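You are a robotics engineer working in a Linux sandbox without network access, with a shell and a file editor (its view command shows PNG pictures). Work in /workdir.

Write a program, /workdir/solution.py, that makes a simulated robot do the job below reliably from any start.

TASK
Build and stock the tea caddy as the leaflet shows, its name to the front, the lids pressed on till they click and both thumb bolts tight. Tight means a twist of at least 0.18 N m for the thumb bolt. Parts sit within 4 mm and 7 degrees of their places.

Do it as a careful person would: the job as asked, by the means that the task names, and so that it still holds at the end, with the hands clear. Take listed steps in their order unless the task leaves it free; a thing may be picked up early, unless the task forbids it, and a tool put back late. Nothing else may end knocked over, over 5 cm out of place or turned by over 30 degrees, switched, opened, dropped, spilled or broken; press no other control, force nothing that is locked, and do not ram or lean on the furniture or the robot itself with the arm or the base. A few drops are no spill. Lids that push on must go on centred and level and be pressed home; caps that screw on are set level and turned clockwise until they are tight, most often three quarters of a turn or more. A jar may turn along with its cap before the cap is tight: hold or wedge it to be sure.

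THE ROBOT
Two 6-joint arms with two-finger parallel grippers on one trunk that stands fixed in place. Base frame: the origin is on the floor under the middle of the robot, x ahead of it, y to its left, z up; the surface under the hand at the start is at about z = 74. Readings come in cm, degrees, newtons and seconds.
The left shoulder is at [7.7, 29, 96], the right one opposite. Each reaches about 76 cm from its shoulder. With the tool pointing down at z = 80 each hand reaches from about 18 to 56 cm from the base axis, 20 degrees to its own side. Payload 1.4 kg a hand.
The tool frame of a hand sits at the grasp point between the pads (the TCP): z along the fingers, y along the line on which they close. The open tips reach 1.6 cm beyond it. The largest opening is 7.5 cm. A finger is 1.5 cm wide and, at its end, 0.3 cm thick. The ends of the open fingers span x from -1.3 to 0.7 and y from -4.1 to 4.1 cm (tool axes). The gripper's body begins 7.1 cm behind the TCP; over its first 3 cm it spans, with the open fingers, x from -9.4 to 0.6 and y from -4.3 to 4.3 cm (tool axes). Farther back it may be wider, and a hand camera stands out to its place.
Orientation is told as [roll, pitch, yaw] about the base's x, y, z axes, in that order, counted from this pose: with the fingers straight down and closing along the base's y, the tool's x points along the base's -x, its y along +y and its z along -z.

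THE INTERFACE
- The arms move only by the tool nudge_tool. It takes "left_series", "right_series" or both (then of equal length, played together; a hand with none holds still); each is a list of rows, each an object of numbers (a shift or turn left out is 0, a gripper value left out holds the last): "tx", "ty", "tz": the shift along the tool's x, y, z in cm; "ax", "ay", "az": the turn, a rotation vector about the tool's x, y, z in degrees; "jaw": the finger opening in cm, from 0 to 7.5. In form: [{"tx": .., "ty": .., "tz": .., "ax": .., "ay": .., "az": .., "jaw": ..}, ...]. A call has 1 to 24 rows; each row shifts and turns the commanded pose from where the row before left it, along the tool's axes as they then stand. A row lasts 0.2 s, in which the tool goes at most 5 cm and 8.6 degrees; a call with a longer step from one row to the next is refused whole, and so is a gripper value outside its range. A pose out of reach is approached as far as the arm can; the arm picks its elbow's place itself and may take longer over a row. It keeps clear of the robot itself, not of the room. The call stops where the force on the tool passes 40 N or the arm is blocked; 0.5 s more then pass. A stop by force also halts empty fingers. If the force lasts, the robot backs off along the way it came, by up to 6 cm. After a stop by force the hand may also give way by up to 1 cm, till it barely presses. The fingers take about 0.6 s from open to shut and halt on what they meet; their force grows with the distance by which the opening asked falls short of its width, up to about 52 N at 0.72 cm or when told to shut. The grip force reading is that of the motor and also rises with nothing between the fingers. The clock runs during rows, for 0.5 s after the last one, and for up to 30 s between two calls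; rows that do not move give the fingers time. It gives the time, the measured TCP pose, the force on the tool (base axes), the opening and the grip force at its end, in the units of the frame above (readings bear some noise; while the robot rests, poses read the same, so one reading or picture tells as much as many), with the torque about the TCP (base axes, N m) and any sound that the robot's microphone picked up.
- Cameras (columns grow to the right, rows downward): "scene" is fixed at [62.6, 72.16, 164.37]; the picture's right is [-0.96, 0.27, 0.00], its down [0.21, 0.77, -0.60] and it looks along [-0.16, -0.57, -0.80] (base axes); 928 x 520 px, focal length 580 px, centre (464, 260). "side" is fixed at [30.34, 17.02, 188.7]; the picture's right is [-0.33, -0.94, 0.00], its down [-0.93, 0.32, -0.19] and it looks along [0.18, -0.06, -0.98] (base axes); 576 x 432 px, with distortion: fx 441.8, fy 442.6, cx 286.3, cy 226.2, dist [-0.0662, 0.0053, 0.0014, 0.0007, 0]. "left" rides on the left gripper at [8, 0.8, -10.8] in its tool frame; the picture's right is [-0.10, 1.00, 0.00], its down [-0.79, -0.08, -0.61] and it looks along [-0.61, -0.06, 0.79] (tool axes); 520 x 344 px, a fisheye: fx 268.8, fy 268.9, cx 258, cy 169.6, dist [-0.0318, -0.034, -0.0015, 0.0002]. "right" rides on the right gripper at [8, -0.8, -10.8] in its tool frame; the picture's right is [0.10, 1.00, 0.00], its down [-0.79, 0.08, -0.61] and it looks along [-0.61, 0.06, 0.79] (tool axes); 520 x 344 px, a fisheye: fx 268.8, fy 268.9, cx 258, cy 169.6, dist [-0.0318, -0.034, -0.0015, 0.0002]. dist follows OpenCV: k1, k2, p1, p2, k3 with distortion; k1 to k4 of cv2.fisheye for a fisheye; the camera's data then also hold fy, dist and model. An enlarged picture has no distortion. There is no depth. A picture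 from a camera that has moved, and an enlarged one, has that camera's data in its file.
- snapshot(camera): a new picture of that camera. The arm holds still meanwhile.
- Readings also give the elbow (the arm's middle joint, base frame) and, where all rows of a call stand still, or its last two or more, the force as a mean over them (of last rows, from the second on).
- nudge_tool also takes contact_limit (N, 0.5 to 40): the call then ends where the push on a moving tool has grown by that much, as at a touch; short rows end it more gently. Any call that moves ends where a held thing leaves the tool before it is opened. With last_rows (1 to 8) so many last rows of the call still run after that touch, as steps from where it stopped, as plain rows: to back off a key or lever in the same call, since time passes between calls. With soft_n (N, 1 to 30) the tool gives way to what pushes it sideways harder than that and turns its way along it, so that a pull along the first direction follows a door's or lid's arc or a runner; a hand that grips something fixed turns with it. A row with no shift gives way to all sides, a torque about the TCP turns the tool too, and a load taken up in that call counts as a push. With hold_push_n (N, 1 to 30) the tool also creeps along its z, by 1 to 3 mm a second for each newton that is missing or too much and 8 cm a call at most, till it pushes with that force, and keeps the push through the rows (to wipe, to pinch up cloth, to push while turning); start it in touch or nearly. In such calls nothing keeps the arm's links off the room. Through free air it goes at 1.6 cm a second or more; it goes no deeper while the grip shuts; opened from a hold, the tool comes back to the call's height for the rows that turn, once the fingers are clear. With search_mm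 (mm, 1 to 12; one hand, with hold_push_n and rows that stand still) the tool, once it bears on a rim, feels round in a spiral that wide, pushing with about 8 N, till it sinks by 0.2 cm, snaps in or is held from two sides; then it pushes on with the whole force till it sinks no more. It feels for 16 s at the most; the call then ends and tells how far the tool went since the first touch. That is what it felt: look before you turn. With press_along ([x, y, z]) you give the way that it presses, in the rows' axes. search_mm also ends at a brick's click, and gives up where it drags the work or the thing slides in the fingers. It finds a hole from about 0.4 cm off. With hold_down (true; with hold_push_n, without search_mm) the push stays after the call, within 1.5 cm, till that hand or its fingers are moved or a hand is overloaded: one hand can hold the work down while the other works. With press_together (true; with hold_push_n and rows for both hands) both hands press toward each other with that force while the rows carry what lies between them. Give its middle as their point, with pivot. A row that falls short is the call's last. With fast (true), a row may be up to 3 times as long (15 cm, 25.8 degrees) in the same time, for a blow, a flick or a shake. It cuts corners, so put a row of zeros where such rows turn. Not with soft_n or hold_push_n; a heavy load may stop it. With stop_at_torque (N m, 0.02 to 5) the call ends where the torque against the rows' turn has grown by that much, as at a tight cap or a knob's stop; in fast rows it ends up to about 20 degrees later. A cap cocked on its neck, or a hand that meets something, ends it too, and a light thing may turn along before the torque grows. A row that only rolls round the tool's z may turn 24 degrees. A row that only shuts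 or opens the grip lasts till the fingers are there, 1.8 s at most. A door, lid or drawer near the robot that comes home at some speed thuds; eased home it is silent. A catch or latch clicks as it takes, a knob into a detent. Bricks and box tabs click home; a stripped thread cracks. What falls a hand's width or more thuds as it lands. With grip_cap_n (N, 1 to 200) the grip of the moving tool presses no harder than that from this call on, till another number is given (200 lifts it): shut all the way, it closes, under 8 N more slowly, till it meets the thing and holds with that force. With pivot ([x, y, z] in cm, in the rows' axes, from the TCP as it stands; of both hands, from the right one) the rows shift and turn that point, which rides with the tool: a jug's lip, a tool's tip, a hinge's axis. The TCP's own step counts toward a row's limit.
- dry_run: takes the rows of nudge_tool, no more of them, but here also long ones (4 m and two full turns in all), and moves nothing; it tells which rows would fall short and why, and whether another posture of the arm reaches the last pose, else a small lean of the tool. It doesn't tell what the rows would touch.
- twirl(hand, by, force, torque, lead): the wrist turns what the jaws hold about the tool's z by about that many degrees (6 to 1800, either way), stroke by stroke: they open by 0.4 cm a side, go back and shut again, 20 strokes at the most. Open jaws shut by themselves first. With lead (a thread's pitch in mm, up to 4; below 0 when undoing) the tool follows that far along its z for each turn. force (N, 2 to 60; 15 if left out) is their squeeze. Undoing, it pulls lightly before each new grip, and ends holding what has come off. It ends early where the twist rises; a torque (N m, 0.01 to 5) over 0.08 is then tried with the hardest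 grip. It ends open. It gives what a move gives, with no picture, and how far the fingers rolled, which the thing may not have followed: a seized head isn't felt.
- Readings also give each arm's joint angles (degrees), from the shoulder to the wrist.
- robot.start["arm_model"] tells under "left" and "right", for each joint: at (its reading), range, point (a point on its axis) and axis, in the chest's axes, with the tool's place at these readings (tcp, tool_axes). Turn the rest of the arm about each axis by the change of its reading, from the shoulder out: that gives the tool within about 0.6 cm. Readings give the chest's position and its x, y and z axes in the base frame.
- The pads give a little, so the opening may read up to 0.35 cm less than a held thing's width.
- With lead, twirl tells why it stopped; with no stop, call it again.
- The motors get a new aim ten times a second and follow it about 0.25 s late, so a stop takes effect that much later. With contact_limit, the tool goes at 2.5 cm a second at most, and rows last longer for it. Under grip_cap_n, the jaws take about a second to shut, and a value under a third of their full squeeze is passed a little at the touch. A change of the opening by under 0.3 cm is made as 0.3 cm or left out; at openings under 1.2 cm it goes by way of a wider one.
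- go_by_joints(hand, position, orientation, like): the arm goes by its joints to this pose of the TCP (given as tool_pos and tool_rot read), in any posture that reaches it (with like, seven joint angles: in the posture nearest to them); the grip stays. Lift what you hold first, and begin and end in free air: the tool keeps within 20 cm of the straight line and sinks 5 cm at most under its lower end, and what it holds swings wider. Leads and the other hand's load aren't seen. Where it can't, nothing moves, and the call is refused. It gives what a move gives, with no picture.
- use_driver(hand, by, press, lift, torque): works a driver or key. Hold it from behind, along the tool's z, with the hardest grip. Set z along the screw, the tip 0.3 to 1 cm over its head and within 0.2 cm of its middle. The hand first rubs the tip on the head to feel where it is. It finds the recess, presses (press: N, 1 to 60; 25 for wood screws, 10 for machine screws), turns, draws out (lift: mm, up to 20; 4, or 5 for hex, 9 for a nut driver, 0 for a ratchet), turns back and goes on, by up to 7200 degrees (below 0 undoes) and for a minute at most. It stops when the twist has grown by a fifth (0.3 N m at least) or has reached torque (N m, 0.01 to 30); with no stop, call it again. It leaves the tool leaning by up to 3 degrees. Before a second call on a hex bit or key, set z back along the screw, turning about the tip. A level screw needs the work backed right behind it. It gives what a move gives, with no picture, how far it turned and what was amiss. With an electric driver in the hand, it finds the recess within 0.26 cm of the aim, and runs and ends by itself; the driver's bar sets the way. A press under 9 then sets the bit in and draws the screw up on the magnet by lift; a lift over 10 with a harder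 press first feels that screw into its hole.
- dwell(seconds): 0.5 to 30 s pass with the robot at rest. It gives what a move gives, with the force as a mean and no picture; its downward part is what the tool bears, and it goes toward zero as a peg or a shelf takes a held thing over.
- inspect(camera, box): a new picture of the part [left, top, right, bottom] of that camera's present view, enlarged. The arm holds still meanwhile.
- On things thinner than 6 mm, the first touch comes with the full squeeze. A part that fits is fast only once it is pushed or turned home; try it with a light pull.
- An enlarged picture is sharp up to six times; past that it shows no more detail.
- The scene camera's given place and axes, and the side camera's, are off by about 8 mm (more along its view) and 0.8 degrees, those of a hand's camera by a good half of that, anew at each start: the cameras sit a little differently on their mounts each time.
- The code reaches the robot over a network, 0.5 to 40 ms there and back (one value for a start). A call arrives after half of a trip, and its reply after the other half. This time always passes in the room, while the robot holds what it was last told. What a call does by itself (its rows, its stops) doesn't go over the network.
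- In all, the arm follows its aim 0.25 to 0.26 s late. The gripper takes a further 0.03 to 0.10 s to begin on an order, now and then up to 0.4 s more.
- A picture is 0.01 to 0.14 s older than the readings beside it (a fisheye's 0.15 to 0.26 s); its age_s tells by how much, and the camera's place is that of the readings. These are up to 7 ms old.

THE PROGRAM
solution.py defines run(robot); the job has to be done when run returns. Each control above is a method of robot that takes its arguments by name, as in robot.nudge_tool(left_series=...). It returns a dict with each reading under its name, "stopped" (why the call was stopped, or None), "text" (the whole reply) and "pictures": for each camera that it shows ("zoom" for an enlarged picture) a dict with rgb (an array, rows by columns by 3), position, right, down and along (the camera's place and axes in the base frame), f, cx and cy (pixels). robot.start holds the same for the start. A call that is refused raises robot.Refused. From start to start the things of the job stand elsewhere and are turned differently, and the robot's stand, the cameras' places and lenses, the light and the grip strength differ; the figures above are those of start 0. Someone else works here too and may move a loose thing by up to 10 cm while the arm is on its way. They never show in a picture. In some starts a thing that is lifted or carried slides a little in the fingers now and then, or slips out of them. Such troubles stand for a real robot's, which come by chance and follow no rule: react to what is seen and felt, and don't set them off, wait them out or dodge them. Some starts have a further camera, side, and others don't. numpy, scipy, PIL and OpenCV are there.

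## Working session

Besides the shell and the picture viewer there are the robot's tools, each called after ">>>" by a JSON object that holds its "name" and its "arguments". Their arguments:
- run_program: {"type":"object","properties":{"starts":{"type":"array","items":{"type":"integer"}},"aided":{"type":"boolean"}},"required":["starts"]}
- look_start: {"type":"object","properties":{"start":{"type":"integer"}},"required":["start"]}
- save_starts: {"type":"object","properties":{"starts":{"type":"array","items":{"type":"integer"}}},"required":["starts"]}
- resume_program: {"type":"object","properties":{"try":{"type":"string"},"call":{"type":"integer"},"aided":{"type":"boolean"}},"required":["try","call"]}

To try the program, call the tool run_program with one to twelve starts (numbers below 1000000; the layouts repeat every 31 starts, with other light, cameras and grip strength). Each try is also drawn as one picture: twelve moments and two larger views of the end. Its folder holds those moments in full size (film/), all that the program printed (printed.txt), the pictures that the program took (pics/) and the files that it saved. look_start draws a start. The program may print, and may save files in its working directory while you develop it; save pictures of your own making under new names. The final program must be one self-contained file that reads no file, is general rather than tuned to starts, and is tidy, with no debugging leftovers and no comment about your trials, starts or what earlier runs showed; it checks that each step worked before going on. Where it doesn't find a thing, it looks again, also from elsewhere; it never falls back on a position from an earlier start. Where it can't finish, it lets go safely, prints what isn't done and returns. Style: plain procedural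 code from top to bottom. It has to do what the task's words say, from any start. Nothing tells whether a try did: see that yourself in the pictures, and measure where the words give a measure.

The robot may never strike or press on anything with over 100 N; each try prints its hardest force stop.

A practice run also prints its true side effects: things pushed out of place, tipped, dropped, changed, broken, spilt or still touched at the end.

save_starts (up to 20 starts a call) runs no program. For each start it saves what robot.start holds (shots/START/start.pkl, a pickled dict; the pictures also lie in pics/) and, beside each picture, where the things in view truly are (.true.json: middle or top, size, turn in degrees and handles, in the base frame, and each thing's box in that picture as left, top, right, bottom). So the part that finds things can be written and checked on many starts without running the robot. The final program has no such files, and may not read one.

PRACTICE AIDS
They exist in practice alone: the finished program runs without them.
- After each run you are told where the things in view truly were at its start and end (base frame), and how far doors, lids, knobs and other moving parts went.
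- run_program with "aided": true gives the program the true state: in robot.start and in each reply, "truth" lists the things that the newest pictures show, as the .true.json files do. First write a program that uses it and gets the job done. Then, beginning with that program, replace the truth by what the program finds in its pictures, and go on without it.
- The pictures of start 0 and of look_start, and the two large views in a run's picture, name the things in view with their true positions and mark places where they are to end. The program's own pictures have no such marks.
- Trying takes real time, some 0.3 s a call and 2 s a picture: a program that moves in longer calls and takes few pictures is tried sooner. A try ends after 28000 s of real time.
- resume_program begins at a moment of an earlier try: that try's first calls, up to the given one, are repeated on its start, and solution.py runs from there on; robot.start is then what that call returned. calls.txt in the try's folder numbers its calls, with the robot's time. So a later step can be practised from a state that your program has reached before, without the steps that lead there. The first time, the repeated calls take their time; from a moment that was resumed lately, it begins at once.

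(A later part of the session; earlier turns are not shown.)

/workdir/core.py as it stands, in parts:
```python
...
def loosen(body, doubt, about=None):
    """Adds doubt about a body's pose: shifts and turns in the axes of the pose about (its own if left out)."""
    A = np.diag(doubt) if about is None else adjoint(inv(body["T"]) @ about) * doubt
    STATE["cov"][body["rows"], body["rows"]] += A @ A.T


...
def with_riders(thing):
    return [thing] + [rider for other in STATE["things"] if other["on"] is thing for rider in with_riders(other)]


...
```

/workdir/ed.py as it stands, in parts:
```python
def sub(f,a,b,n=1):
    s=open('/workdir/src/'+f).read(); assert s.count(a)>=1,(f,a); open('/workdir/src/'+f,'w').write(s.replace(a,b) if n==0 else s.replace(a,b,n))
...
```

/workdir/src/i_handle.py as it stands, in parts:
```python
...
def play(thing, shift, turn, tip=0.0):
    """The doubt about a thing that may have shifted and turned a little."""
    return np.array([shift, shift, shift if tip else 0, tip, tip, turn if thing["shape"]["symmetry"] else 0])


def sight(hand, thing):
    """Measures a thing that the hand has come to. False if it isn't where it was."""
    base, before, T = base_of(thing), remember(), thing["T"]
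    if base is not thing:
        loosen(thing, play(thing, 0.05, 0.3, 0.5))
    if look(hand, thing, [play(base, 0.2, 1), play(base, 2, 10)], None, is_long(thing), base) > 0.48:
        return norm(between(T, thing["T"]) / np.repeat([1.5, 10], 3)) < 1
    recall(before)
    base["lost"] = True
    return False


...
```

```bash
cd /workdir; cat src/j_bolts.py src/k_tray.py src/w_run.py src/x_dev.py
```

```text
# ---------------------------------------------------------------- tightening the bolts

BOLT_HOME = BAR_LEVEL + BAR_HEIGHT - BOLT_LENGTH
STROKE_OPENING = 4.6
TIGHT = 0.18


def on_bolt(seat, yaw, tilt):
    """The hand's pose for a grip on the head of the bolt in this seat; the pads cover all of its travel."""
    return spin(yaw, seat_pose(seat)[:3, 3]) @ grip_pose(tilt, 0, BOLT_HOME - THREAD_LEVEL + BOLT_LENGTH + 0.5)


def plan_strokes(seat, bolt):
    """The hand, its tilt and the headings from and to which it can best turn a bolt; None if neither reaches."""
    best, points, scene = (np.inf, None), gripper_points(STROKE_OPENING), nearby(bolt["T"], [bolt])
    yaws = np.arange(120, -121, -10)
    for hand, tilt in itertools.product(STATE["hands"].values(), (20, 30, 40, 50)):
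        poses = [on_bolt(seat, yaw, tilt) for yaw in yaws]
        costs = np.array([max(strain(hand, raised(T, rise)) for rise in (0, 3)) for T in poses])
        for k in np.flatnonzero(costs < np.inf):
            if clearance(poses[k:k + 1], points, scene) < 0:
                costs[k] = np.inf
        for first, count in itertools.product(range(len(yaws)), range(4, 19, 2)):
            if first + count < len(yaws):
                cost = costs[first:first + count + 1].max() + 25 / count + tilt / 60
                best = min(best, (cost, (hand, tilt, yaws[first], yaws[first + count])), key=lambda option: option[0])
    return best[1]


def arc(seat, tilt, start, end, step, drop=0.0):
    """Poses round a bolt's head from one heading to another, sinking by drop on the way."""
    parts = np.linspace(0, 1, int(abs(end - start) / step) + 2)[1:]
    return [raised(on_bolt(seat, start + part * (end - start), tilt), -part * drop) for part in parts]


def turn_back(hand, seat, tilt, start):
    """Opens the fingers and goes back round the bolt's head to where the strokes start."""
    set_jaw(hand, STROKE_OPENING)
    drive(hand, arc(seat, tilt, tool_angles(hand["T"])[0], start, 16), fast=True)


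def twists(hand, seat, tilt, start):
    """Turns the hand clockwise in short steps, and reads the twist against it after each."""
    readings = []
    for yaw in start - 8 * np.arange(5):
        drive(hand, arc(seat, tilt, yaw, yaw - 8, 9) * 2, True)
        readings.append(STATE["reply"][hand["side"] + "_ft_torque"][2])
    return np.array(readings)


def bolt_gap(hand, seat, bolt):
    """How far a bolt's collar stands above the bar."""
    tray = seat["on"]
    put(bolt, tray["T"] @ frame((seat["local"][0, 3], 0, BOLT_HOME + 0.25)), tray, np.array([0.03, 0.03, 0.3, 0, 0, 0]))
    look(hand, bolt, [play(tray, 0.2, 1), play(tray, 1, 5)], None, True, tray)
    return bolt["local"][2, 3] - BOLT_HOME


def run_down(seat, bolt, hand, tilt, start, end):
    """Turns a bolt stroke by stroke till it is down and holds the twist. Gives the twist (N m), or 0."""
    for stroke in range(int(3600 / (start - end))):
        if stroke % 3 == 0 and not sight(hand, seat["on"]):
            break
        settle(hand, on_bolt(seat, start, tilt), within=0.15, tries=2 if stroke else 4)
        set_jaw(hand, 0, grip_cap_n=200)
        gripped = grips(hand, bolt)
        stopped = gripped and not drive(hand, arc(seat, tilt, start, end, 8, 0.15), True, stop_at_torque=0.2)
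        turn_back(hand, seat, tilt, start)
        if not gripped:
            break
        if stopped and sight(hand, seat["on"]):
            # The joints' friction shows in the readings, so the same steps are first made with open fingers.
            idle = twists(hand, seat, tilt, start)
            turn_back(hand, seat, tilt, start)
            settle(hand, on_bolt(seat, start, tilt), within=0.15, tries=2)
            set_jaw(hand, 0)
            twist = np.sort(twists(hand, seat, tilt, start) - np.median(idle))[-2:].mean()
            turn_back(hand, seat, tilt, start)
            if twist > TIGHT:
                return twist
    return 0


def tighten(seat):
    """Screws the bolt in this seat tight. False if it isn't seen to be down and felt to be tight."""
    bolt = min(things_of("bolt"), key=lambda bolt: norm((bolt["T"] - seat_pose(seat))[:3, 3]))
    for _ in range(3):
        plan = relocate(["tray"]) and plan_strokes(seat, bolt)
        if not plan:
            return False
        hand, tilt, start, _ = plan
        park(STATE["hands"][OTHER[hand["side"]]], [on_bolt(seat, yaw, tilt) for yaw in plan[2:]])
        if travel(hand, raised(on_bolt(seat, start, tilt), 3), STROKE_OPENING) and sight(hand, seat["on"]):
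            twist = run_down(seat, bolt, *plan)
            gap = bolt_gap(hand, seat, bolt)
            drive(hand, line(hand["T"], raised(hand["T"], 3)))
            if twist > TIGHT and gap < 0.3:
                print(f"Bolt tight: {twist:.2f} N m.")
                return True
    return False


# ---------------------------------------------------------------- the name to the front

def lettering(hand, tray):
    """The share of light marks in the middle of the tray's near face, beyond that at its ends; None if unseen."""
    x, z = np.meshgrid(np.arange(-11, 11, 0.1), np.arange(0.6, 3.4, 0.1))
    face = np.stack([x, 0 * x - 6.65, z], -1)
    view = take_view(hand["side"], carry(tray["T"], face[::6, ::20].reshape(-1, 3)))
    if not (view and register(view)):
        return None
    P, eye = carry(tray["T"], face), view["camera"]["T"][:3, 3]
    uv, depth = project(view, P), cast(whole_scene(), eye, unit(P - eye).reshape(-1, 3))[0]
    seen = in_picture(view, uv) & (depth.reshape(x.shape) > norm(P - eye) - 0.3)
    middle, ends = seen & (np.abs(x) < 5), seen & (np.abs(x) > 7)
    if min(middle.mean(), ends.mean()) < 0.15:
        return None
    level = sample(view["image"], uv)[..., :2].mean(-1)
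    light = level > 1.2 * np.median(level[middle | ends])
    return light[middle].mean() - light[ends].mean()


def shows_name(tray):
    """Whether the name is on the face toward the robot; None if that face can't be seen."""
    if tray["T"][1, 0] > 0:
        put(tray, tray["T"] @ spin(180), None, sliding(0.3, 0.5))
    for number in (2, 1):
        for hand in STATE["hands"].values():
            travel(hand, lookout(hand, number), 7.5)
            search([take_view(hand["side"])])
        shares = [share for hand in STATE["hands"].values() if (share := lettering(hand, tray)) is not None]
        if shares:
            return max(shares) > 0.1
    return None


def half_turn(hand, H, G, start, turn, rise):
    """The hand's way from its grip H on the tray: up, away from the leaflet, round, and back over the tray's place."""
    near = frame((38, 10 * SIDE[hand["side"]], TABLE + rise), start[:3, :3])
    first, last = [within_reach(hand, raised(T, rise)) for T in (H, start @ spin(turn) @ G)]
    circle = [near @ spin(turn * part) @ G for part in np.linspace(0.12, 0.88, 28)]
    return [first] + line(first, circle[0], 1.5) + circle[1:] + line(circle[-1], last, 1.5)


def plan_turn(tray):
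    """The best way for one hand to turn the tray round by a long wall: a move with a path, or None.

    To reach the far wall the fingers may have to come aslant or askew; the tray squares up as it is lifted.
    """
    start, scene, tips, best = tray["T"], known([tray]), GRIPS["tray"][1], dict(cost=np.inf)
    surface = outline(tray["shape"], 50 * UP, 1.0)[0]
    surface = np.c_[surface, np.full(len(surface), 0.3)]
    for slant, skew, along, tilt, wall, flip, hand in itertools.product(
            (0, 6, 12, 17), (0, -6, 6), (0, -2.5, 2.5), (0, -12, 12), (-TRAY_WALL, TRAY_WALL), (0, 180),
            STATE["hands"].values()):
        G = spin(flip, (0, wall, 0)) @ grip_pose(tilt, along, tips)
        H = start @ frame((0, wall, tips + 0.025 * slant), rot([slant, 0, skew])) @ frame((0, -wall, -tips)) @ G
        cost, end = slant / 8 + abs(skew) / 4 + abs(along) / 2 + abs(tilt) / 30, start @ spin(180) @ G
        cost += sum(stance(hand, [T], 3, wide_opening(tray), scene)[0] for T in (H, end)) if cost < best["cost"] else 0
        for rise, turn in itertools.product((7, 10, 13, 16), (180, -180)) if cost < best["cost"] else ():
            path = half_turn(hand, H, G, start, turn, rise)
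            if (min(joint_room(joints_for(hand, T)) for T in path[::2]) > 1
                    and clearance([T @ inv(G) for T in path[::2]], surface, scene + [PLATE]) > 2):
                best = dict(cost=cost, hand=hand, thing=tray, H=H, end=end, path=path)
                break
    return best if best["cost"] < np.inf else None


def name_to_front():
    """Sees to it that the tray's name faces the robot. False if it doesn't in the end."""
    tray = things_of("tray")[0]
    for _ in range(4):
        named = shows_name(tray) if relocate(["tray"]) else None
        if named is not False:
            return bool(named)
        move = plan_turn(tray)
        if not move:
            return False
        hand, path, seat = move["hand"], move["path"], dict(on=None, local=tray["T"] @ spin(180), sunk=0)
        park(STATE["hands"][OTHER[hand["side"]]], path[::6])
        try:
            if pick(move):
                if not (drive(hand, line(hand["T"], path[0]) + path) and measure_held(hand, 2, False, True)
                        and insert(hand, seat, 0)):
                    return False
                let_go(hand, seat)
        except Dropped:
            find_dropped(hand, [])
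    return False


# ---------------------------------------------------------------- the job

def build():
    """Does the leaflet's steps in their order, till one fails. Gives those that are left undone."""
    seats = all_seats()
    steps = ["name to the front"] + [seat["kind"] + " in place" for seat in seats] + ["bolt tight"] * 2
    survey(least=3)
    if not things_of("tray")[0]["known"]:
        return steps
    STATE["front"] = min(corners_of(thing)[:, 0].min() for thing in known())
    if not name_to_front():
        return steps
    for number, seat in enumerate(seats):
        if not fill(seat, seats):
            return steps[1 + number:]
    return ["bolt tight" for seat in seats[-2:] if not tighten(seat)]


def withdraw(hand):
    """Takes a hand away from the work. What it still holds is first let down till it rests on something."""
    if hand["holds"]:
        hand["holds"] = None
        press(hand, 3, 24)
        set_jaw(hand, 7.5)
        drive(hand, line(hand["T"], within_reach(hand, raised(hand["T"], 5))))
    travel(hand, lookout(hand, 0), 7.5)


def run(robot):
    set_up(robot)
    try:
        undone = build()
    except robot.Refused as refusal:
        undone = [f"all that was left when the robot refused a call ({refusal})"]
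    for hand in sorted(STATE["hands"].values(), key=lambda hand: hand["parked"] is not None):
        withdraw(hand)
    print("Not done: " + ", ".join(undone) + "." if undone else "The tea caddy is built and stocked.")


import pickle, time, os, sys
cv2.setNumThreads(1)
np.set_printoptions(precision=2, suppress=True, linewidth=190)
DEV = dict(calls=0, log=None, n=0, t0=time.time(), truth={})
def drawing(view, things, scene, scale=2, box=None, span=3):
    im=cv2.resize((255*np.clip(view['image'][...,::-1]/1.3,0,1)**.75).astype(np.uint8),None,fx=scale,fy=scale,interpolation=cv2.INTER_CUBIC)
    e=edges(view,things,scene) if things else dict(uv=[])
    if len(e['uv']):
        off,sure=match(view,e,span)
        for u,n,o,s,w in zip(e['uv'],e['normal'],off,sure,e['weight']):
            t=n[::-1]*(1,-1); col=(0,255,0) if s>.3 and abs(o)<1.1 else (0,0,255)
            a,b=[tuple((((u+k*t*(.5+w)+.5)*scale-.5)*16).astype(int)) for k in (-1,1)]
            cv2.line(im,a,b,col,1,cv2.LINE_AA,4)
    if box is not None:
        u=project(view,box[0]); im=cv2.getRectSubPix(im,(box[1],box[1]),tuple(float(x) for x in (u+.5)*scale))
    return im
def log(*a):
    if DEV['log']: print('%d/%.0f'%(DEV['calls'],STATE['reply']['time']),*a,file=DEV['log'],flush=True)
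class Counted:
    def __init__(s,r): s.r=r; s.start=r.start; s.Refused=r.Refused
    def __getattr__(s,n):
        def f(**k):
            DEV['calls']+=1; r=getattr(s.r,n)(**k)
            if r.get('truth'): DEV['truth']=r['truth']
            if DEV.get('op') is not None: DEV['op']['replies'].append((n,k.get('camera'),packed(r)))
            odd=[l for l in r['text'].split('\n') if l and "joints allow" not in l and "stops so far" not in l and not l.startswith(('time','left_','right_','chest'))]
            if odd and (n not in('snapshot','inspect') or 'heard' in r['text']): log('  TEXT',n,' | '.join(odd)[:400])
            return r
        return f
def mark(name):
    S={k:v for k,v in STATE.items() if k!='robot'}
    keep={n:c['whole'] for n,c in S['cameras'].items()}
    for c in S['cameras'].values():
        w=c['whole']; c['whole']=dict(w,slopes={},light=None,image=np.zeros(w['image'].shape,np.uint8))
    S['reply']={k:v for k,v in S['reply'].items() if k!='pictures'}
    import gzip; pickle.dump((DEV['calls'],S),gzip.open(f'state_{name}.pkl','wb',1))
    for n,c in S['cameras'].items(): c['whole']=keep[n]
    log('MARK',name,'real %.0f'%(time.time()-DEV['t0']))
def load(path):
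    import gzip; DEV['calls'],S=pickle.load(gzip.open(path,'rb')); STATE.clear(); STATE.update(S)
    for t in STATE['things']: t['shape']=SHAPES[t['kind']]
_set_up=set_up
def begin(robot,path=None):
    DEV['log']=open('log.txt','w'); os.makedirs('ov',exist_ok=True); r=Counted(robot)
    DEV['rec']=open('rec.pkl','wb'); pickle.dump(dict(name='begin',path=path,start=packed(robot.start)),DEV['rec']); DEV['depth']=1
    if path: load(path); STATE['robot']=r; take_readings(robot.start)
    else: _set_up(r)
    DEV['depth']=0
    return r
def in_tray(T):
    D=inv(things_of('tray')[0]['T'])@T; return np.r_[D[:3,3],rvec(rot([0,0,-heading(D[:,0])])@D[:3,:3])[:2],heading(D[:,0])]
def true_in_tray(thing):
    L=DEV['truth']; L=L.get('things',L) if isinstance(L,dict) else L
    tr=[t for t in L if t['name']=='tea caddy']; me=[t for t in L if thing['kind'].split()[0] in t['name']]
    if not tr or not me: return ''
    t=min(me,key=lambda t:norm(np.array(t['centre'])-thing['T'][:3,3])); tr=tr[0]; yaw=wrap(tr['yaw']+90,180)-90
    return 'true %s yaw %.0f tilt %s'%(rot([0,0,-yaw])@(np.array(t['centre'])-tr['centre'])+[0,0,2-t['size'][2]/2],wrap(t['yaw']-yaw),t['tilt'])
_press=press
def press(hand,force,*a,**o):
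    T=hand['T']; _press(hand,force,*a,**o); log('  press',force,o,(hand['T']-T)[:3,3],STATE['reply'][hand['side']+'_ft_force'])
_cm=choose_move
def choose_move(seat,seats,failed):
    t=time.time(); m=_cm(seat,seats,failed); log('PLAN',seat['kind'],'%.1f'%m['cost'],*([m['hand']['side'],np.array(tool_angles(m['H'])).round(),(inv(m['thing']['T'])@m['H']@frame(PAD))[:3,3],'direct' if m['seat'] is seat else seat_pose(m['seat'])[:3,3]] if m['cost']<99 else []),'%.0fs'%(time.time()-t)); return m
_fit,_look,_drive,_register,_find=fit,look,drive,register,find
def fit(views,things,scene,*a):
    DEV['last']=(list(views),_fit(views,things,scene,*a)); DEV['fits']=DEV.get('fits',0)+1; DEV.setdefault('tallies',[]).append(DEV['last']); del DEV['tallies'][:-4]; return DEV['last'][1]
def register(view,but=()):
    n=DEV.get('fits',0); ok=_register(view,but); DEV['fits']=n; DEV['tallies']=[]
    if 'last' in DEV and (not ok or support(DEV['last'][1])<.62): log('  register',[n for n,c in STATE['cameras'].items() if c is view['camera']],ok,'%.2f of %.0f'%(support(DEV['last'][1]),DEV['last'][1][1,...,0].sum()))
    return ok
def find(thing,views):
    T=thing['T']; near=thing['known']; ok=_find(thing,views)
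    if near or not ok: log('  find',thing['kind'],ok,T[:2,3] if near else '',thing['T'][:2,3] if ok else '')
    return ok
def look(hand,thing,*a,**k):
    L=thing['local']; DEV['fits']=0; DEV['tallies']=[]; s=_look(hand,thing,*a,**k); DEV['n']+=1; sc=whole_scene(); names=[]
    views,t=min(DEV['tallies'][-2:],key=lambda vt:abs(support(vt[1])-s)+9*(len(vt[0])!=len(DEV['last'][0])))
    for k,v in enumerate(views):
        nm=[n for n,c in STATE['cameras'].items() if c is v['camera']][0]; names.append('%s%.2f/%.0f'%(nm[:2],support(t[:,k]),t[1,k,:,0].sum()))
        if DEV.get('ov',True): cv2.imwrite(DEV.get('ovdir','')+'ov/%03d_%d.jpg'%(DEV['n'],k),drawing(v,known(),sc,2 if k==0 else 1))
    log('look#%d'%DEV['n'],thing['kind'],'%.2f'%s,'x%d'%DEV['fits'] if DEV['fits']>1 else '',' '.join(names),'d',between(L,thing['local']),'at',in_tray(thing['T']),true_in_tray(thing) if hand['holds'] or thing['on'] else '')
    return s
def drive(hand,path,touching=False,jaw=None,**o):
    q0=hand['on']['q'].copy(); want=joints_for(hand,path[-1]); ok=_drive(hand,path,touching,jaw,**o)
    log('  drive',hand['side'][0],len(path),'T' if touching else '',ok,'dq',want-q0,'eq',hand['on']['q']-want,'e',(hand['T']-path[-1])[:3,3],'F',np.array(STATE['reply'][hand['side']+'_ft_force']).round(),'o',hand['opening'])
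    return ok

def packed(r):
    r=dict(r); r['pictures']={n:dict(p,rgb=cv2.imencode('.png',np.asarray(p['rgb']),[cv2.IMWRITE_PNG_COMPRESSION,1])[1]) for n,p in r.get('pictures',{}).items()}; return r
def encode(x):
    if isinstance(x,dict):
        if 'rows' in x: return ('body',[b is x for b in STATE['bodies']].index(True))
        if 'focal' in x: return ('view',x.get('op'))
        return {k:encode(v) for k,v in x.items()}
    if isinstance(x,list): return [encode(v) for v in x]
    return x
def recorded(name):
    f=globals()[name]
    def g(*a,**k):
        if DEV.get('depth',1): return f(*a,**k)
        DEV['ops']=DEV.get('ops',0)+1
        op=DEV['op']=dict(name=name,n=DEV['ops'],calls=DEV['calls'],looks=DEV['n'],args=encode(list(a)),kw=encode(k),replies=[],flags=[(t['sunk'],t['done'],t['lost']) for t in STATE['things']],hands=[(encode(h['holds']),h['parked']) for h in STATE['hands'].values()])
        DEV['depth']=1
        try:
            r=f(*a,**k)
            if isinstance(r,dict) and 'focal' in r: r['op']=op['n']
            return r
        finally: DEV['depth']=0; DEV['op']=None; pickle.dump(op,DEV['rec']); DEV['rec'].flush()
    globals()[name]=g
for _n in ('call','take_view','calibrate_camera','search','register','sight','measure_held','take_hold','put_in','is_seated','touched','bolt_gap','put','loosen','look'): recorded(_n)
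def set_up(robot): begin(robot) if 'rec' not in DEV and DEV.get('depth')!=1 else _set_up(robot)
_fill,_tighten,_ntf,_lettering=fill,tighten,name_to_front,lettering
def fill(seat,seats):
    ok=_fill(seat,seats); mark([s is seat for s in seats].index(True)); return ok
def tighten(seat):
    ok=_tighten(seat); mark(20+int(seat['local'][0,3]>0)); return ok
def name_to_front():
    mark('survey'); ok=_ntf(); mark('name'); return ok
def lettering(hand,tray):
    s=_lettering(hand,tray); log('LETTERING',hand['side'],s); return s
```

```bash
cd /workdir; cat replay.py; cat mock.py; cat ed.py; ls runs/028_start1 runs/028_start5; cat runs/028_start5/*.txt | grep -v "^[0-9]*/" | head -20
```

```text
"""replay.py run_dir [from_look to_look]: reruns the recorded filter operations with the present core."""
import sys,os
src=open('/workdir/core.py').read()
for ch in os.environ.get('CH','').split('&&'):
    if ch: a,b=ch.split('=>'); assert a in src,a; src=src.replace(a,b)
exec(src); exec(open('/workdir/src/x_dev.py').read())
def unpacked(r): return dict(r,pictures={n:dict(p,rgb=cv2.imdecode(p['rgb'],cv2.IMREAD_UNCHANGED)) for n,p in r['pictures'].items()})
class Fake:
    def __getattr__(s,n):
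        def f(**k):
            for i,(m,c,r) in enumerate(s.left):
                if m==n and c==k.get('camera'):
                    del s.left[i]
                    if r.get('truth'): DEV['truth']=r['truth']
                    return unpacked(r)
            raise KeyError((n,k.get('camera')))
        return f
fake=Fake(); VIEWS={}
def side_views(hand,focus):
    out=[]
    for m,c,r in list(fake.left):
        if m=='inspect':
            cam=STATE['cameras'][c]; put(cam,cam['on']['T'],cam['on'],VIEW_DOUBT,frame(focus.mean(0))); out.append(make_view(fake.inspect(camera=c)['pictures']['zoom'],cam))
    return out
def decode(x):
    if isinstance(x,tuple) and len(x)==2 and isinstance(x[0],str): return STATE['bodies'][x[1]] if x[0]=='body' else VIEWS.get(x[1]) or START_VIEWS[0]
    if isinstance(x,dict): return {k:decode(v) for k,v in x.items()}
    if isinstance(x,list): return [decode(v) for v in x]
    return x
def replay(d,out,hook=None,last=10**9,ov=None,mark=os.environ.get('MARK','survey')):
    f=open(d+'/rec.pkl','rb'); op=pickle.load(f); fake.start=unpacked(op['start']); DEV.update(depth=1,n=0,log=open(out,'w'),ovdir='/workdir/tmp/'); os.makedirs('/workdir/tmp/ov',exist_ok=True)
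    first=0
    if mark and os.path.exists(d+f'/state_{mark}.pkl'): load(d+f'/state_{mark}.pkl'); STATE['robot']=fake; first=DEV['calls']
    elif op['path']: load(op['path']); STATE['robot']=fake; take_readings(fake.start)
    else: set_up(fake)
    starts={n:c['whole'] for n,c in STATE['cameras'].items()}
    while True:
        try: op=pickle.load(f)
        except EOFError: break
        if op['looks']>=last: break
        if op['calls']<first or op['calls']==first and first and op['name'] in ('put','loosen','search','put_in'): continue
        DEV['calls'],DEV['n']=op['calls'],op['looks']; DEV['ov']=bool(ov) and ov[0]<=op['looks']+1<=ov[1]; fake.left=list(op['replies'])
        for t,(s,dn,l) in zip(STATE['things'],op['flags']): t.update(sunk=s,done=dn)
        for h,(ho,p) in zip(STATE['hands'].values(),op['hands']): h.update(holds=decode(ho),parked=p)
        if op['name']=='calibrate_camera': START_VIEWS[:]=[starts[decode(op['args'][0])['side']]]
        a,k=decode(op['args']),decode(op['kw'])
        try: r=globals()[op['name']](*a,**k)
        except Dropped: r=None
        if op['name']=='take_view':
            VIEWS[op['n']]=r
            for n in [n for n in VIEWS if n<op['n']-12]: del VIEWS[n]
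        if hook: hook(op,a,r)
START_VIEWS=[None]
if __name__=='__main__':
    a=[int(x) for x in sys.argv[2:]]; replay(sys.argv[1],'/workdir/tmp/replay_%s.txt'%os.path.basename(sys.argv[1].rstrip('/')),last=a[1] if a else 10**9,ov=a)
"""Control-flow smoke test: ideal arms, no vision."""
import sys,os,time,pickle
exec(open('/workdir/core.py').read())
def look(hand,thing,*a,**k): return .9
def take_view(*a,**k): return None
FRICTION=FRICTION*0
def search(v):
    for t in STATE['things']: t['lost']=False
exec(open('/workdir/src/x_dev.py').read().split("def look(hand,thing")[0]+"def drive(hand,path"+open('/workdir/src/x_dev.py').read().split("def drive(hand,path")[1].split("def packed")[0])
class Mock:
    def __init__(s): s.T={k:h['on']['read'].copy() for k,h in STATE['hands'].items()}; s.o={k:7.5 for k in SIDE}; s.t=0; s.turn=0; s.text=''; s.stop=None
    def reply(s):
        r=dict(time=s.t,text=s.text,stopped=s.stop,pictures={})
        for k in SIDE:
            y,t,ro=tool_angles(s.T[k]); r.update({k+'_tool_pos':s.T[k][:3,3].tolist(),k+'_tool_rot':[ro,-t,y],k+'_opening':s.o[k],k+'_ft_force':[0,0,0],k+'_ft_torque':[0,0,.3*(s.turn>700 and s.o[k]<3)]})
        return r
    def nudge_tool(s,**k):
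        DEV['calls']+=1; s.text=''; s.stop=None; s.t+=.5
        for side in SIDE:
            rows=k.get(side+'_series',[]); assert len(rows)<=24; f=3 if k.get('fast') else 1
            for row in rows:
                x=np.array([row.get(n,0) for n in('tx','ty','tz','ax','ay','az')]); assert norm(x[:3])<=5*f and norm(x[3:])<=8.6*f,x
                s.T[side]=s.T[side]@screw(x); s.t+=.2
                if 'stop_at_torque' in k:
                    s.turn+=abs(x[5])
                    if s.turn>700: s.stop='torque'; break
                if 'jaw' in row:
                    h=STATE['hands'][side]; p=carry(h['T'],PAD); near=[t for t in known() if t['kind'] in GRIPS and (np.abs(np.clip(q:=carry(inv(t['T']),p),t['shape']['low'],t['shape']['high'])-q)<.3).all()]
                    w=[GRIPS[t['kind']][0] for t in near if GRIPS[t['kind']][0]<s.o[side]+.1]
                    s.o[side]=max([row['jaw']]+w[-1:])
            if rows and 'hold_push_n' in k: s.text='heard: snap'
        return s.reply()
def start(s):
    STATE.clear(); STATE.update(pickle.load(open(f'/workdir/tmp/S{s}.pkl','rb'))); STATE['heard']=''
    for t in STATE['things']: t.update(shape=SHAPES[t['kind']],sunk=HOLDERS[t['kind']][2] if t['kind'] in HOLDERS else 0,lost=False,done=False)
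    for h in STATE['hands'].values(): h.update(parked=None,adrift=True,aim=h['on']['read'],holds=None)
    m=STATE['robot']=Mock(); DEV.update(log=open(f'/workdir/tmp/mock{s}.txt','w'),calls=0); STATE['reply']=m.reply()
    STATE['front']=min(corners_of(t)[:,0].min() for t in known()); tray=things_of('tray')[0]
    if tray['T'][1,0]>0: put(tray,tray['T']@spin(180),None,sliding(.1,.1))
    return m
if __name__=='__main__':
  for s in sys.argv[1:]:
    m=start(s); t0=time.time(); seats=all_seats()
    r=[fill(seat,seats) for seat in seats]
    for n in (18,19): m.turn=0; r.append(tighten(seats[n]))
    print(s,''.join('.X'[not x] for x in r),DEV['calls'],'%.0f'%m.t,'real %.0f'%(time.time()-t0),flush=True)
def sub(f,a,b,n=1):
    s=open('/workdir/src/'+f).read(); assert s.count(a)>=1,(f,a); open('/workdir/src/'+f,'w').write(s.replace(a,b) if n==0 else s.replace(a,b,n))
def span(f,a,b,new):
    s=open('/workdir/src/'+f).read(); i=s.index(a); j=s.index(b,i) if b else len(s); open('/workdir/src/'+f,'w').write(s[:i]+new+s[j:])
runs/028_start1:
calls.txt
film
film.png
log.txt
ov
pics
printed.txt
rec.pkl
solution.py
state_0.pkl
state_1.pkl
state_2.pkl
state_name.pkl
state_survey.pkl

runs/028_start5:
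calls.txt
film
film.png
log.txt
ov
pics
printed.txt
rec.pkl
solution.py
state_0.pkl
state_1.pkl
state_2.pkl
state_3.pkl
state_4.pkl
state_5.pkl
state_6.pkl
state_7.pkl
state_8.pkl
state_name.pkl
state_survey.pkl
1 5.0 s nudge_tool
2 8.1 s nudge_tool
3 8.2 s snapshot
4 8.5 s snapshot
5 8.9 s snapshot
6 9.0 s snapshot
7 26.8 s nudge_tool
8 31.4 s nudge_tool
9 31.4 s snapshot
10 31.5 s snapshot
11 31.6 s snapshot
12 31.7 s snapshot
13 41.8 s nudge_tool
14 45.5 s nudge_tool
15 45.6 s snapshot
16 45.6 s snapshot
17 49.0 s nudge_tool
18 49.0 s snapshot
19 52.0 s nudge_tool
20 52.0 s snapshot
```

```bash
cd /workdir; grep -n "look#\|PLAN\|find\|MARK" runs/028_start1/log.txt | sed -n 1,60p | cut -c1-220
```

```text
7:16/40 MARK survey real 87
12:22/47 MARK name real 104
13:22/47 PLAN long divider 1.0 left [-86.  10.   0.] [-0.   -0.    2.06] direct 0s
16:28/57 look#1 long divider 0.89  le0.85/209 ri0.88/227 sc0.87/445 d [ 0.02  0.04 -0.02  0.7   0.04 -0.02] at [   3.59  -13.15    0.38    0.7     0.04 -175.45] true [  3.73 -13.04   0.4 ] yaw 5 tilt 0
18:32/61 look#2 long divider 0.78 x2 le0.47/232 ri0.88/199 sc0.85/438 d [ 0.01  0.05 -0.02  0.95 -0.33  0.07] at [   3.76  -13.2     0.36    1.65   -0.29 -175.38] true [  3.73 -13.04   0.4 ] yaw 5 tilt 0
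22:39/68 look#3 long divider 0.59 x2 le0.84/46 ri0.37/69 sc0.47/132 d [ 0.16 -0.03  0.16 -0.35 -0.7   0.2 ] at [   3.52  -13.1     2.81    1.01   -0.78 -174.91] true [  3.83 -13.04   2.7 ] yaw 5 tilt 1
24:42/73 look#4 long divider 0.78  le0.71/51 sc0.81/175 d [ 0.1  -0.01  0.27 -0.29  0.91 -0.32] at [  0.3    0.22   6.08  -0.14   1.03 179.62] true [0.5  0.11 5.9 ] yaw 0 tilt 1
25:43/73 look#5 tray 0.93  le0.93/174 d [-0.07 -0.01  0.    0.   -0.   -0.06] at [0. 0. 0. 0. 0. 0.] 
31:50/80 look#6 long divider 0.75  le0.76/51 sc0.77/182 d [-0.1   0.02 -0.03 -0.02  0.04 -0.03] at [   0.18    0.21    4.63   -0.41    0.04 -179.99] true [0.1 0.1 4.5] yaw 0 tilt 0
37:57/86 look#7 long divider 0.81  le0.76/51 sc0.86/183 d [-0.01  0.01  0.   -0.03 -0.2   0.06] at [  0.1    0.15   4.47  -0.13  -0.2  179.78] true [0.1 0.1 4.3] yaw 0 tilt 0
42:63/91 look#8 long divider 0.77  le0.66/53 sc0.82/183 d [ 0.01  0.01 -0.   -0.05 -0.09  0.06] at [  -0.05    0.02    4.35   -0.18   -0.12 -179.79] true [-0.1 -0.1  4.2] yaw 0 tilt 0
46:69/98 look#9 long divider 0.79  le0.86/188 sc0.78/181 d [ 0.1   0.1  -0.01  1.97 -0.25 -0.01] at [ -0.1   -0.1    1.19   1.97  -0.25 179.98] true [0.  0.  1.2] yaw 0 tilt 0
47:69/98 MARK 0 real 229
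48:69/98 PLAN short divider 1.1 left [ 2. 10.  0.] [ 2.6  -0.    2.06] direct 1s
50:72/106 look#10 short divider 0.98  le0.98/260 d [-0.    0.03 -0.    0.35 -0.02 -0.04] at [ 22.15   2.37   0.4    0.35  -0.02 -88.37] true [22.06  2.39  0.4 ] yaw 2 tilt 0
52:74/109 look#11 short divider 0.93  le0.93/240 d [-0.01 -0.02 -0.01  0.6  -0.03  0.11] at [ 22.2    2.35   0.39   0.95  -0.05 -88.21] true [22.06  2.39  0.4 ] yaw 2 tilt 0
59:83/116 look#12 short divider 0.75 x2 le0.34/11 ri0.66/148 sc0.74/135 d [-0.18 -0.15  0.22 -0.07 -0.46  0.53] at [ 22.14   2.39   2.56   0.78  -0.5  -87.54] true [22.16  2.39  2.5 ] yaw 2 tilt 1
61:86/123 look#13 short divider 0.89  le0.80/16 sc0.89/123 d [ 0.15  0.06  0.29  0.49 -0.05  0.12] at [ -5.55  -0.32   6.58   0.67  -0.3  -90.38] true [-5.5 -0.3  6.1] yaw -1 tilt 1
62:87/123 look#14 tray 0.91  le0.91/438 d [ 0.01  0.    0.   -0.   -0.    0.04] at [0. 0. 0. 0. 0. 0.] 
68:94/130 look#15 short divider 0.87  le0.80/15 sc0.87/116 d [ 0.03  0.    0.    0.23 -0.1   0.08] at [ -5.76  -0.1    4.35   0.33  -0.3  -89.97] true [-5.7  0.   3.9] yaw -1 tilt 0
72:98/136 look#16 short divider 0.69  le0.57/9 sc0.71/44 d [ 0.02 -0.01 -0.01  0.09  1.89  0.02] at [ -5.85  -0.26   1.66  -0.08  -1.98 -89.48] true [-5.8 -0.   1.3] yaw 0 tilt 1
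75:102/142 look#17 short divider 0.99  le0.99/105 d [-0.02  0.11 -0.    0.87 -0.12 -0.27] at [ -5.69   0.02   1.2    0.87  -0.12 -90.27] true [-5.8 -0.   1.2] yaw 0 tilt 0
76:102/142 MARK 1 real 305
77:102/142 PLAN short divider 1.4 left [ 1. 20. -0.] [2.6  0.   2.15] direct 1s
79:104/148 look#18 short divider 0.22 x2 le0.22/194 d [ 0.   -0.   -0.01  0.24 -0.03 -0.04] at [ 26.98   2.52   0.39   0.24  -0.03 -88.03] true [26.66  2.47  0.4 ] yaw 2 tilt 8
80:108/148   find long rack True [33.52 17.08] [33.49 17.27]
81:108/148   find short rack True [48.66 -6.03] [48.66 -5.91]
82:108/148   find camomile True [44.12 44.64] [44.16 44.4 ]
83:108/148 PLAN short divider 1.8 left [ 1. 35.  0.] [-2.6   0.    2.21] direct 1s
85:110/157 look#19 short divider 0.24 x2 le0.24/119 d [ 0.01 -0.01 -0.01  0.03 -0.05  0.01] at [ 26.87   2.53   0.39   0.03  -0.05 -87.87] true [26.66  2.47  0.4 ] yaw 2 tilt 8
86:114/157   find short rack True [48.66 -5.9 ] [48.69 -5.87]
87:114/157 PLAN short divider 2.1 left [ 1. 30.  0.] [2.6 0.  2.2] direct 1s
89:116/166 look#20 short divider 0.23 x2 le0.23/137 d [ 0.    0.   -0.01 -0.02 -0.02  0.02] at [ 31.16   2.69   0.39  -0.02  -0.02 -87.97] true [30.86  2.64  0.4 ] yaw 2 tilt 9
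90:120/166   find short rack True [48.68 -5.87] [48.68 -5.9 ]
91:120/166 PLAN short divider 2.5 left [ 1. 30.  0.] [2.6 0.  2.2] direct 5s
93:122/179 look#21 short divider 0.23 x2 le0.23/149 d [ 0.   -0.01 -0.01  0.04  0.   -0.01] at [ 26.89   2.55   0.39   0.04   0.   -87.86] true [26.66  2.47  0.4 ] yaw 2 tilt 8
94:126/179   find short rack True [48.68 -5.89] [48.64 -5.87]
95:126/179 PLAN short divider 2.8 left [ 1. 30. -0.] [-2.6  0.   2.2] direct 5s
97:128/191 look#22 short divider 0.22 x2 le0.22/121 d [ 0.   -0.01 -0.01  0.06 -0.03  0.04] at [ 26.89   2.51   0.39   0.06  -0.03 -87.83] true [26.66  2.47  0.4 ] yaw 2 tilt 8
98:132/191   find short rack True [48.64 -5.87] [48.64 -5.87]
99:132/191 PLAN short divider 3.0 left [ 1. 15. -0.] [3.4  0.   2.11] direct 5s
101:134/204 look#23 short divider 0.22 x2 le0.22/172 d [-0.   -0.02 -0.    0.1  -0.02  0.  ] at [ 26.93   2.54   0.4    0.1   -0.02 -87.82] true [26.66  2.47  0.4 ] yaw 2 tilt 8
102:138/204   find short rack True [48.63 -5.88] [48.62 -5.88]
103:138/204 PLAN short divider 3.3 left [ 1. 35.  0.] [3.4  0.   2.21] direct 5s
105:140/216 look#24 short divider 0.24 x2 le0.24/131 d [ 0.    0.   -0.01 -0.02  0.   -0.01] at [ 31.15   2.67   0.39  -0.02   0.   -87.97] true [30.86  2.64  0.4 ] yaw 2 tilt 9
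106:144/216   find short rack True [48.61 -5.88] [48.62 -5.86]
107:144/216 PLAN short divider 3.7 left [ 1. 40.  0.] [ 3.4  -0.    2.22] direct 5s
109:146/230 look#25 short divider 0.23 x2 le0.23/128 d [ 0.    0.01 -0.01 -0.04 -0.02 -0.02] at [ 26.88   2.55   0.39  -0.04  -0.02 -88.04] true [26.66  2.47  0.4 ] yaw 2 tilt 8
110:146/230 MARK 2 real 495
```

```bash
cd /workdir; cat > tmp/p.py <<'EOF'
from ed import *
sub('k_tray.py',"return max(shares) > 0.1","return bool(max(shares) > 0.1)")
sub('i_handle.py',"""    if base is not thing:
        loosen(thing, play(thing, 0.05, 0.3, 0.5))
""","""    for rider in with_riders(base)[1:]:
        if rider is thing or base["kind"] != "tray":
            loosen(rider, play(rider, 0.05, 0.3, 0.5) + [0, 0, 0, 4 * rider["on"]["kind"].endswith("rack"), 0, 0])
""")
EOF
PYTHONPATH=. python3 tmp/p.py; ./build.sh e2.py; export OMP_NUM_THREADS=1; time python3 replay.py runs/028_start1 18 25; grep "look#" tmp/replay_028_start1.txt | cut -c1-220
```

```text
25/57 look#1 long divider 0.91  le0.85/140 ri0.89/230 sc0.91/445 d [ 0.01  0.05 -0.05  1.33  0.04 -0.01] at [-3.6  13.16  0.35  1.33  0.04  4.56] true [  3.73 -13.04   0.4 ] yaw 5 tilt 0
29/61 look#2 long divider 0.64  le0.76/243 ri0.87/200 sc0.53/440 d [ 0.03  0.08 -0.03  1.89 -0.16  0.03] at [-3.71 13.25  0.33  3.23 -0.12  4.59] true [  3.73 -13.04   0.4 ] yaw 5 tilt 0
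36/68 look#3 long divider 0.58 x4 le0.76/47 ri0.45/69 d [ 0.03 -0.    0.13 -0.5  -0.35  0.12] at [-3.58 13.11  2.75  0.85 -0.23  5.04] true [  3.83 -13.04   2.7 ] yaw 5 tilt 1
40/73 look#4 long divider 0.70  le0.63/52 sc0.71/175 d [ 0.1  -0.03  0.3  -0.83 -0.04 -0.05] at [-0.4  -0.21  6.06 -0.84  0.62 -0.14] true [0.5  0.11 5.9 ] yaw 0 tilt 1
42/73 look#5 tray 0.93  le0.93/174 d [ 0.04 -0.    0.   -0.   -0.   -0.  ] at [ 0.  0.  0.  0.  0. -0.] 
48/80 look#6 long divider 0.73  le0.60/52 sc0.75/181 d [-0.02  0.01 -0.   -0.05  0.34 -0.15] at [-0.16 -0.21  4.63 -1.07 -0.03  0.11] true [0.1 0.1 4.5] yaw 0 tilt 0
55/86 look#7 long divider 0.80  le0.59/52 sc0.85/182 d [-0.01  0.   -0.   -0.01 -0.12 -0.02] at [-0.08 -0.16  4.47 -0.75 -0.19 -0.2 ] true [0.1 0.1 4.3] yaw 0 tilt 0
61/91 look#8 long divider 0.74  le0.56/52 sc0.76/184 d [-0.    0.   -0.01 -0.02 -0.03  0.  ] at [ 0.05 -0.03  4.33 -0.78 -0.06  0.18] true [-0.1 -0.1  4.2] yaw 0 tilt 0
67/98 look#9 long divider 0.83  le0.86/187 sc0.82/193 d [-0.1  -0.09 -0.01 -1.93  0.22 -0.02] at [  0.1    0.09   1.19  -1.93   0.22 179.97] true [0.  0.  1.2] yaw 0 tilt 0
71/106 look#10 short divider 0.98  le0.98/238 d [-0.    0.08 -0.    1.79 -0.02 -0.07] at [-22.19  -2.37   0.4    1.79  -0.01  91.57] true [22.06  2.39  0.4 ] yaw 2 tilt 0
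73/109 look#11 short divider 0.94  le0.94/190 d [-0.01  0.   -0.   -0.59 -0.03  0.03] at [-22.2   -2.35   0.39   1.2   -0.04  91.65] true [22.06  2.39  0.4 ] yaw 2 tilt 0
80/116 look#12 short divider 0.72  le0.66/12 ri0.82/123 sc0.64/135 d [-0.12 -0.04  0.09 -0.23 -0.23  0.17] at [-22.19  -2.34   2.46   0.62  -0.39  91.82] true [22.16  2.39  2.5 ] yaw 2 tilt 1
84/123 look#13 short divider 0.88  le0.80/16 sc0.88/125 d [ 0.05  0.    0.34  0.68 -0.35  0.31] at [ 5.5   0.27  6.49  0.64 -0.32 89.5 ] true [-5.5 -0.3  6.1] yaw -1 tilt 1
86/123 look#14 tray 0.91  le0.91/439 d [ 0.02 -0.    0.    0.   -0.    0.01] at [0. 0. 0. 0. 0. 0.] 
92/130 look#15 short divider 0.86  le0.80/15 sc0.86/118 d [ 0.04 -0.01  0.02  0.25 -0.08  0.1 ] at [ 5.71  0.07  4.29  0.33 -0.3  89.93] true [-5.7  0.   3.9] yaw -1 tilt 0
96/136 look#16 short divider 0.70  le0.73/9 sc0.69/43 d [ 0.04 -0.   -0.01  0.07  1.72 -0.02] at [ 5.81  0.25  1.6  -0.08 -2.13 90.37] true [-5.8 -0.   1.3] yaw 0 tilt 1
101/142 look#17 short divider 0.02 x2 le0.02/41 d [ 0.    0.01 -0.01 -0.03 -0.   -0.01] at [ -5.79  -0.     1.19  -0.03  -0.   -90.01] true [-5.8 -0.   1.2] yaw 0 tilt 0
103/148 look#18 short divider 1.00  le1.00/162 d [-0.01 -0.01  0.01 -3.47 -0.06  0.09] at [-26.63  -2.59   0.25  -6.01  -0.09  91.87] true [26.66  2.47  0.4 ] yaw 2 tilt 8
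109/157 look#19 short divider 0.98  le0.98/101 d [-0.01 -0.01  0.01 -0.55  0.11  0.06] at [-26.55  -2.61   0.27  -6.76   0.04  92.12] true [26.66  2.47  0.4 ] yaw 2 tilt 8
115/166 look#20 short divider 0.91  le0.91/141 d [-0.   -0.01 -0.01  1.4  -0.01 -0.07] at [-30.72  -2.73   0.3   -8.54  -0.19  91.91] true [30.86  2.64  0.4 ] yaw 2 tilt 9
121/179 look#21 short divider 0.98  le0.98/133 d [-0.   -0.01 -0.01 -0.05 -0.04  0.04] at [-26.5   -2.64   0.29  -7.4    0.02  91.86] true [26.66  2.47  0.4 ] yaw 2 tilt 8
127/191 look#22 short divider 0.98  le0.98/120 d [-0.01 -0.01 -0.    0.17  0.01  0.03] at [-26.5   -2.55   0.3   -7.35   0.01  91.99] true [26.66  2.47  0.4 ] yaw 2 tilt 8
133/204 look#23 short divider 0.99  le0.99/170 d [-0.01  0.01  0.   -0.25 -0.    0.01] at [-26.55  -2.58   0.31  -7.61   0.04  91.97] true [26.66  2.47  0.4 ] yaw 2 tilt 8
139/216 look#24 short divider 0.96  le0.96/130 d [-0.01 -0.    0.01  0.49 -0.   -0.04] at [-30.68  -2.71   0.31  -9.2   -0.25  91.88] true [30.86  2.64  0.4 ] yaw 2 tilt 9
145/230 look#25 short divider 0.98  le0.98/113 d [-0.01 -0.01 -0.   -0.28 -0.   -0.03] at [-26.46  -2.64   0.32  -8.03  -0.03  91.8 ] true [26.66  2.47  0.4 ] yaw 2 tilt 8
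real	0m26.120s
user	0m25.117s
sys	0m0.686s
```

```bash
cd /workdir; ls runs/028_start0/pics | wc -l; ls runs/028_start0/ov | tail -30; cat row.py; grep -n "PLAN\|MARK\|look#" runs/028_start0/log.txt | sed -n '/MARK 5/,$p' | cut -c1-200 | head -40
```

```text
378
059_0.jpg
060_0.jpg
060_1.jpg
061_0.jpg
062_0.jpg
062_1.jpg
063_0.jpg
063_1.jpg
064_0.jpg
065_0.jpg
066_0.jpg
067_0.jpg
068_0.jpg
069_0.jpg
070_0.jpg
071_0.jpg
071_1.jpg
072_0.jpg
073_0.jpg
073_1.jpg
074_0.jpg
074_1.jpg
075_0.jpg
076_0.jpg
077_0.jpg
078_0.jpg
079_0.jpg
080_0.jpg
081_0.jpg
082_0.jpg
import sys,cv2,numpy as np,glob
def L(f,s):
    i=cv2.imread(f); i=cv2.resize(i,(int(i.shape[1]*s/i.shape[0]),s),interpolation=cv2.INTER_AREA); cv2.putText(i,f.split('start')[-1][:-4],(3,14),0,.5,(0,255,255),1); return i
H=int(sys.argv[1]); fs=[f for a in sys.argv[2:] for f in sorted(glob.glob(a))]; rows=[[]]
for f in fs:
    i=L(f,H)
    if sum(x.shape[1] for x in rows[-1])+i.shape[1]>2000: rows.append([])
    rows[-1].append(i)
rows=[np.hstack(r) for r in rows]; w=max(r.shape[1] for r in rows)
cv2.imwrite('tmp/a.png',np.vstack([np.pad(r,((0,0),(0,w-r.shape[1]),(0,0))) for r in rows]))
237:300/453 MARK 5 real 930
238:300/453 PLAN creamer inf 0s
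244:305/470 look#65 creamer 0.83  ri0.83/72 d [ 0.16 -0.43  0.   -0.    0.    0.07] at [ 40.2   27.25   0.    -0.     0.   123.1 ] 
252:314/478 PLAN creamer inf 0s
255:317/490 look#66 creamer 0.83  ri0.83/72 d [ 0.02 -0.2   0.   -0.    0.    0.36] at [ 40.25  26.65   0.    -0.     0.   122.17] 
263:326/502 PLAN creamer inf 1s
267:331/527 look#67 creamer 0.76  ri0.76/76 d [ 0.05 -0.24  0.    0.    0.   -0.14] at [ 39.14  23.84   0.     0.     0.   131.37] 
282:344/542 PLAN creamer 4.0 right [24. 60. -0.] [-0.   -0.    4.16] direct 4s
284:347/558 look#68 creamer 0.67  ri0.67/43 d [0.15 0.46 0.   0.   0.   0.59] at [ 41.31  19.94   0.    -0.     0.   122.56] 
286:349/560 look#69 creamer 0.66  ri0.66/77 d [0.01 0.03 0.   0.   0.   0.08] at [ 41.28  19.93   0.    -0.     0.   122.64] 
290:354/566 look#70 creamer 0.67  ri0.67/50 d [ 0.27 -0.01  0.29  0.4  -0.15  0.13] at [ 41.34  20.05   1.08  -0.3    0.06 112.96] true [41.4  19.47  1.  ] yaw 25 tilt 90
292:359/575 look#71 creamer 0.48 x4 ri0.58/49 le0.41/73 d [-0.21  0.01 -0.53 -0.12  1.58  0.51] at [ 3.13 -3.33  5.57 -1.18  2.51 90.99] true [ 3.08 -3.61  5.8 ] yaw 2 tilt 89
293:360/575 look#72 tray 0.82  ri0.82/224 d [ 0.01 -0.03  0.   -0.    0.   -0.08] at [ 0.  0.  0.  0.  0. -0.] 
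299:368/583 look#73 creamer 0.60 x4 ri0.60/50 le0.59/53 d [-0.02  0.02  0.    0.13  0.28  0.44] at [ 3.   -2.87  4.46  0.07  0.27 90.36] true [ 2.99 -3.21  4.7 ] yaw 1 tilt 92
301:372/587 look#74 creamer 0.62 x4 ri0.66/49 le0.58/52 d [ 0.01  0.   -0.    0.07  0.15  0.22] at [ 2.99 -2.88  4.28 -0.16  0.13 90.37] true [ 2.99 -3.21  4.5 ] yaw 1 tilt 92
305:377/594 look#75 creamer 0.83  ri0.83/44 d [ 0.15  0.08  0.35 -0.14  0.41 -0.05] at [ 2.82 -2.75  1.55 -0.14  0.41 89.95] true [ 2.8 -2.9  1.4] yaw 0 tilt 90
306:377/594 PLAN creamer 1.4 left [-88.  20.  -0.] [ 0.   -0.    4.15] direct 1s
309:382/607 look#76 creamer 0.84  le0.85/286 d [-0.01 -0.01 -0.    0.64  0.04  0.2 ] at [ 2.83 -2.77  1.55  0.47  0.49 90.15] true [ 2.8 -2.9  1.4] yaw 0 tilt 90
311:384/610 look#77 creamer 0.74  le0.74/350 d [-0.01 -0.01  0.02 -0.06  0.04  0.02] at [ 2.84 -2.77  1.57  0.41  0.54 90.16] true [ 2.8 -2.9  1.4] yaw 0 tilt 90
316:390/618 PLAN creamer 2.0 left [-87.  35.  -1.] [-0.    0.    4.21] direct 2s
318:392/622 look#78 creamer 0.71  le0.80/257 d [ 0.05 -0.02  0.02  0.2   0.32 -0.07] at [ 2.85 -2.72  1.59  0.6   0.86 90.1 ] true [ 2.8 -2.8  1.4] yaw 0 tilt 90
320:394/625 look#79 creamer 0.69  le0.69/328 d [ 0.07 -0.03  0.01 -0.51  0.07 -0.03] at [ 2.88 -2.65  1.6   0.09  0.94 90.07] true [ 2.8 -2.8  1.4] yaw 0 tilt 90
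325:400/633 PLAN creamer 2.1 right [91. 50.  1.] [0.   0.   4.21] direct 2s
328:405/647 look#80 creamer 0.47 x2 ri0.56/202 d [ 0.08  0.04  0.02 -0.23 -0.2   0.35] at [ 2.84 -2.58  1.62 -0.1   0.8  90.39] true [ 2.81 -2.6   1.4 ] yaw 0 tilt 90
330:409/647 PLAN creamer 2.6 left [-88.  15.  -1.] [0.   0.   4.11] direct 18s
333:414/680 look#81 creamer 0.51 x2 le0.74/296 d [ 0.05  0.02 -0.02  0.31  0.33  0.01] at [ 2.86 -2.61  1.58  0.43  1.36 90.01] true [ 2.81 -2.6   1.4 ] yaw 0 tilt 90
335:416/683 look#82 creamer 0.61 x2 le0.62/325 d [-0.   -0.01 -0.   -0.04 -0.32 -0.11] at [ 2.87 -2.61  1.58  0.39  1.04 89.9 ] true [ 2.81 -2.6   1.4 ] yaw 0 tilt 90
341:423/693 MARK 6 real 1368
```

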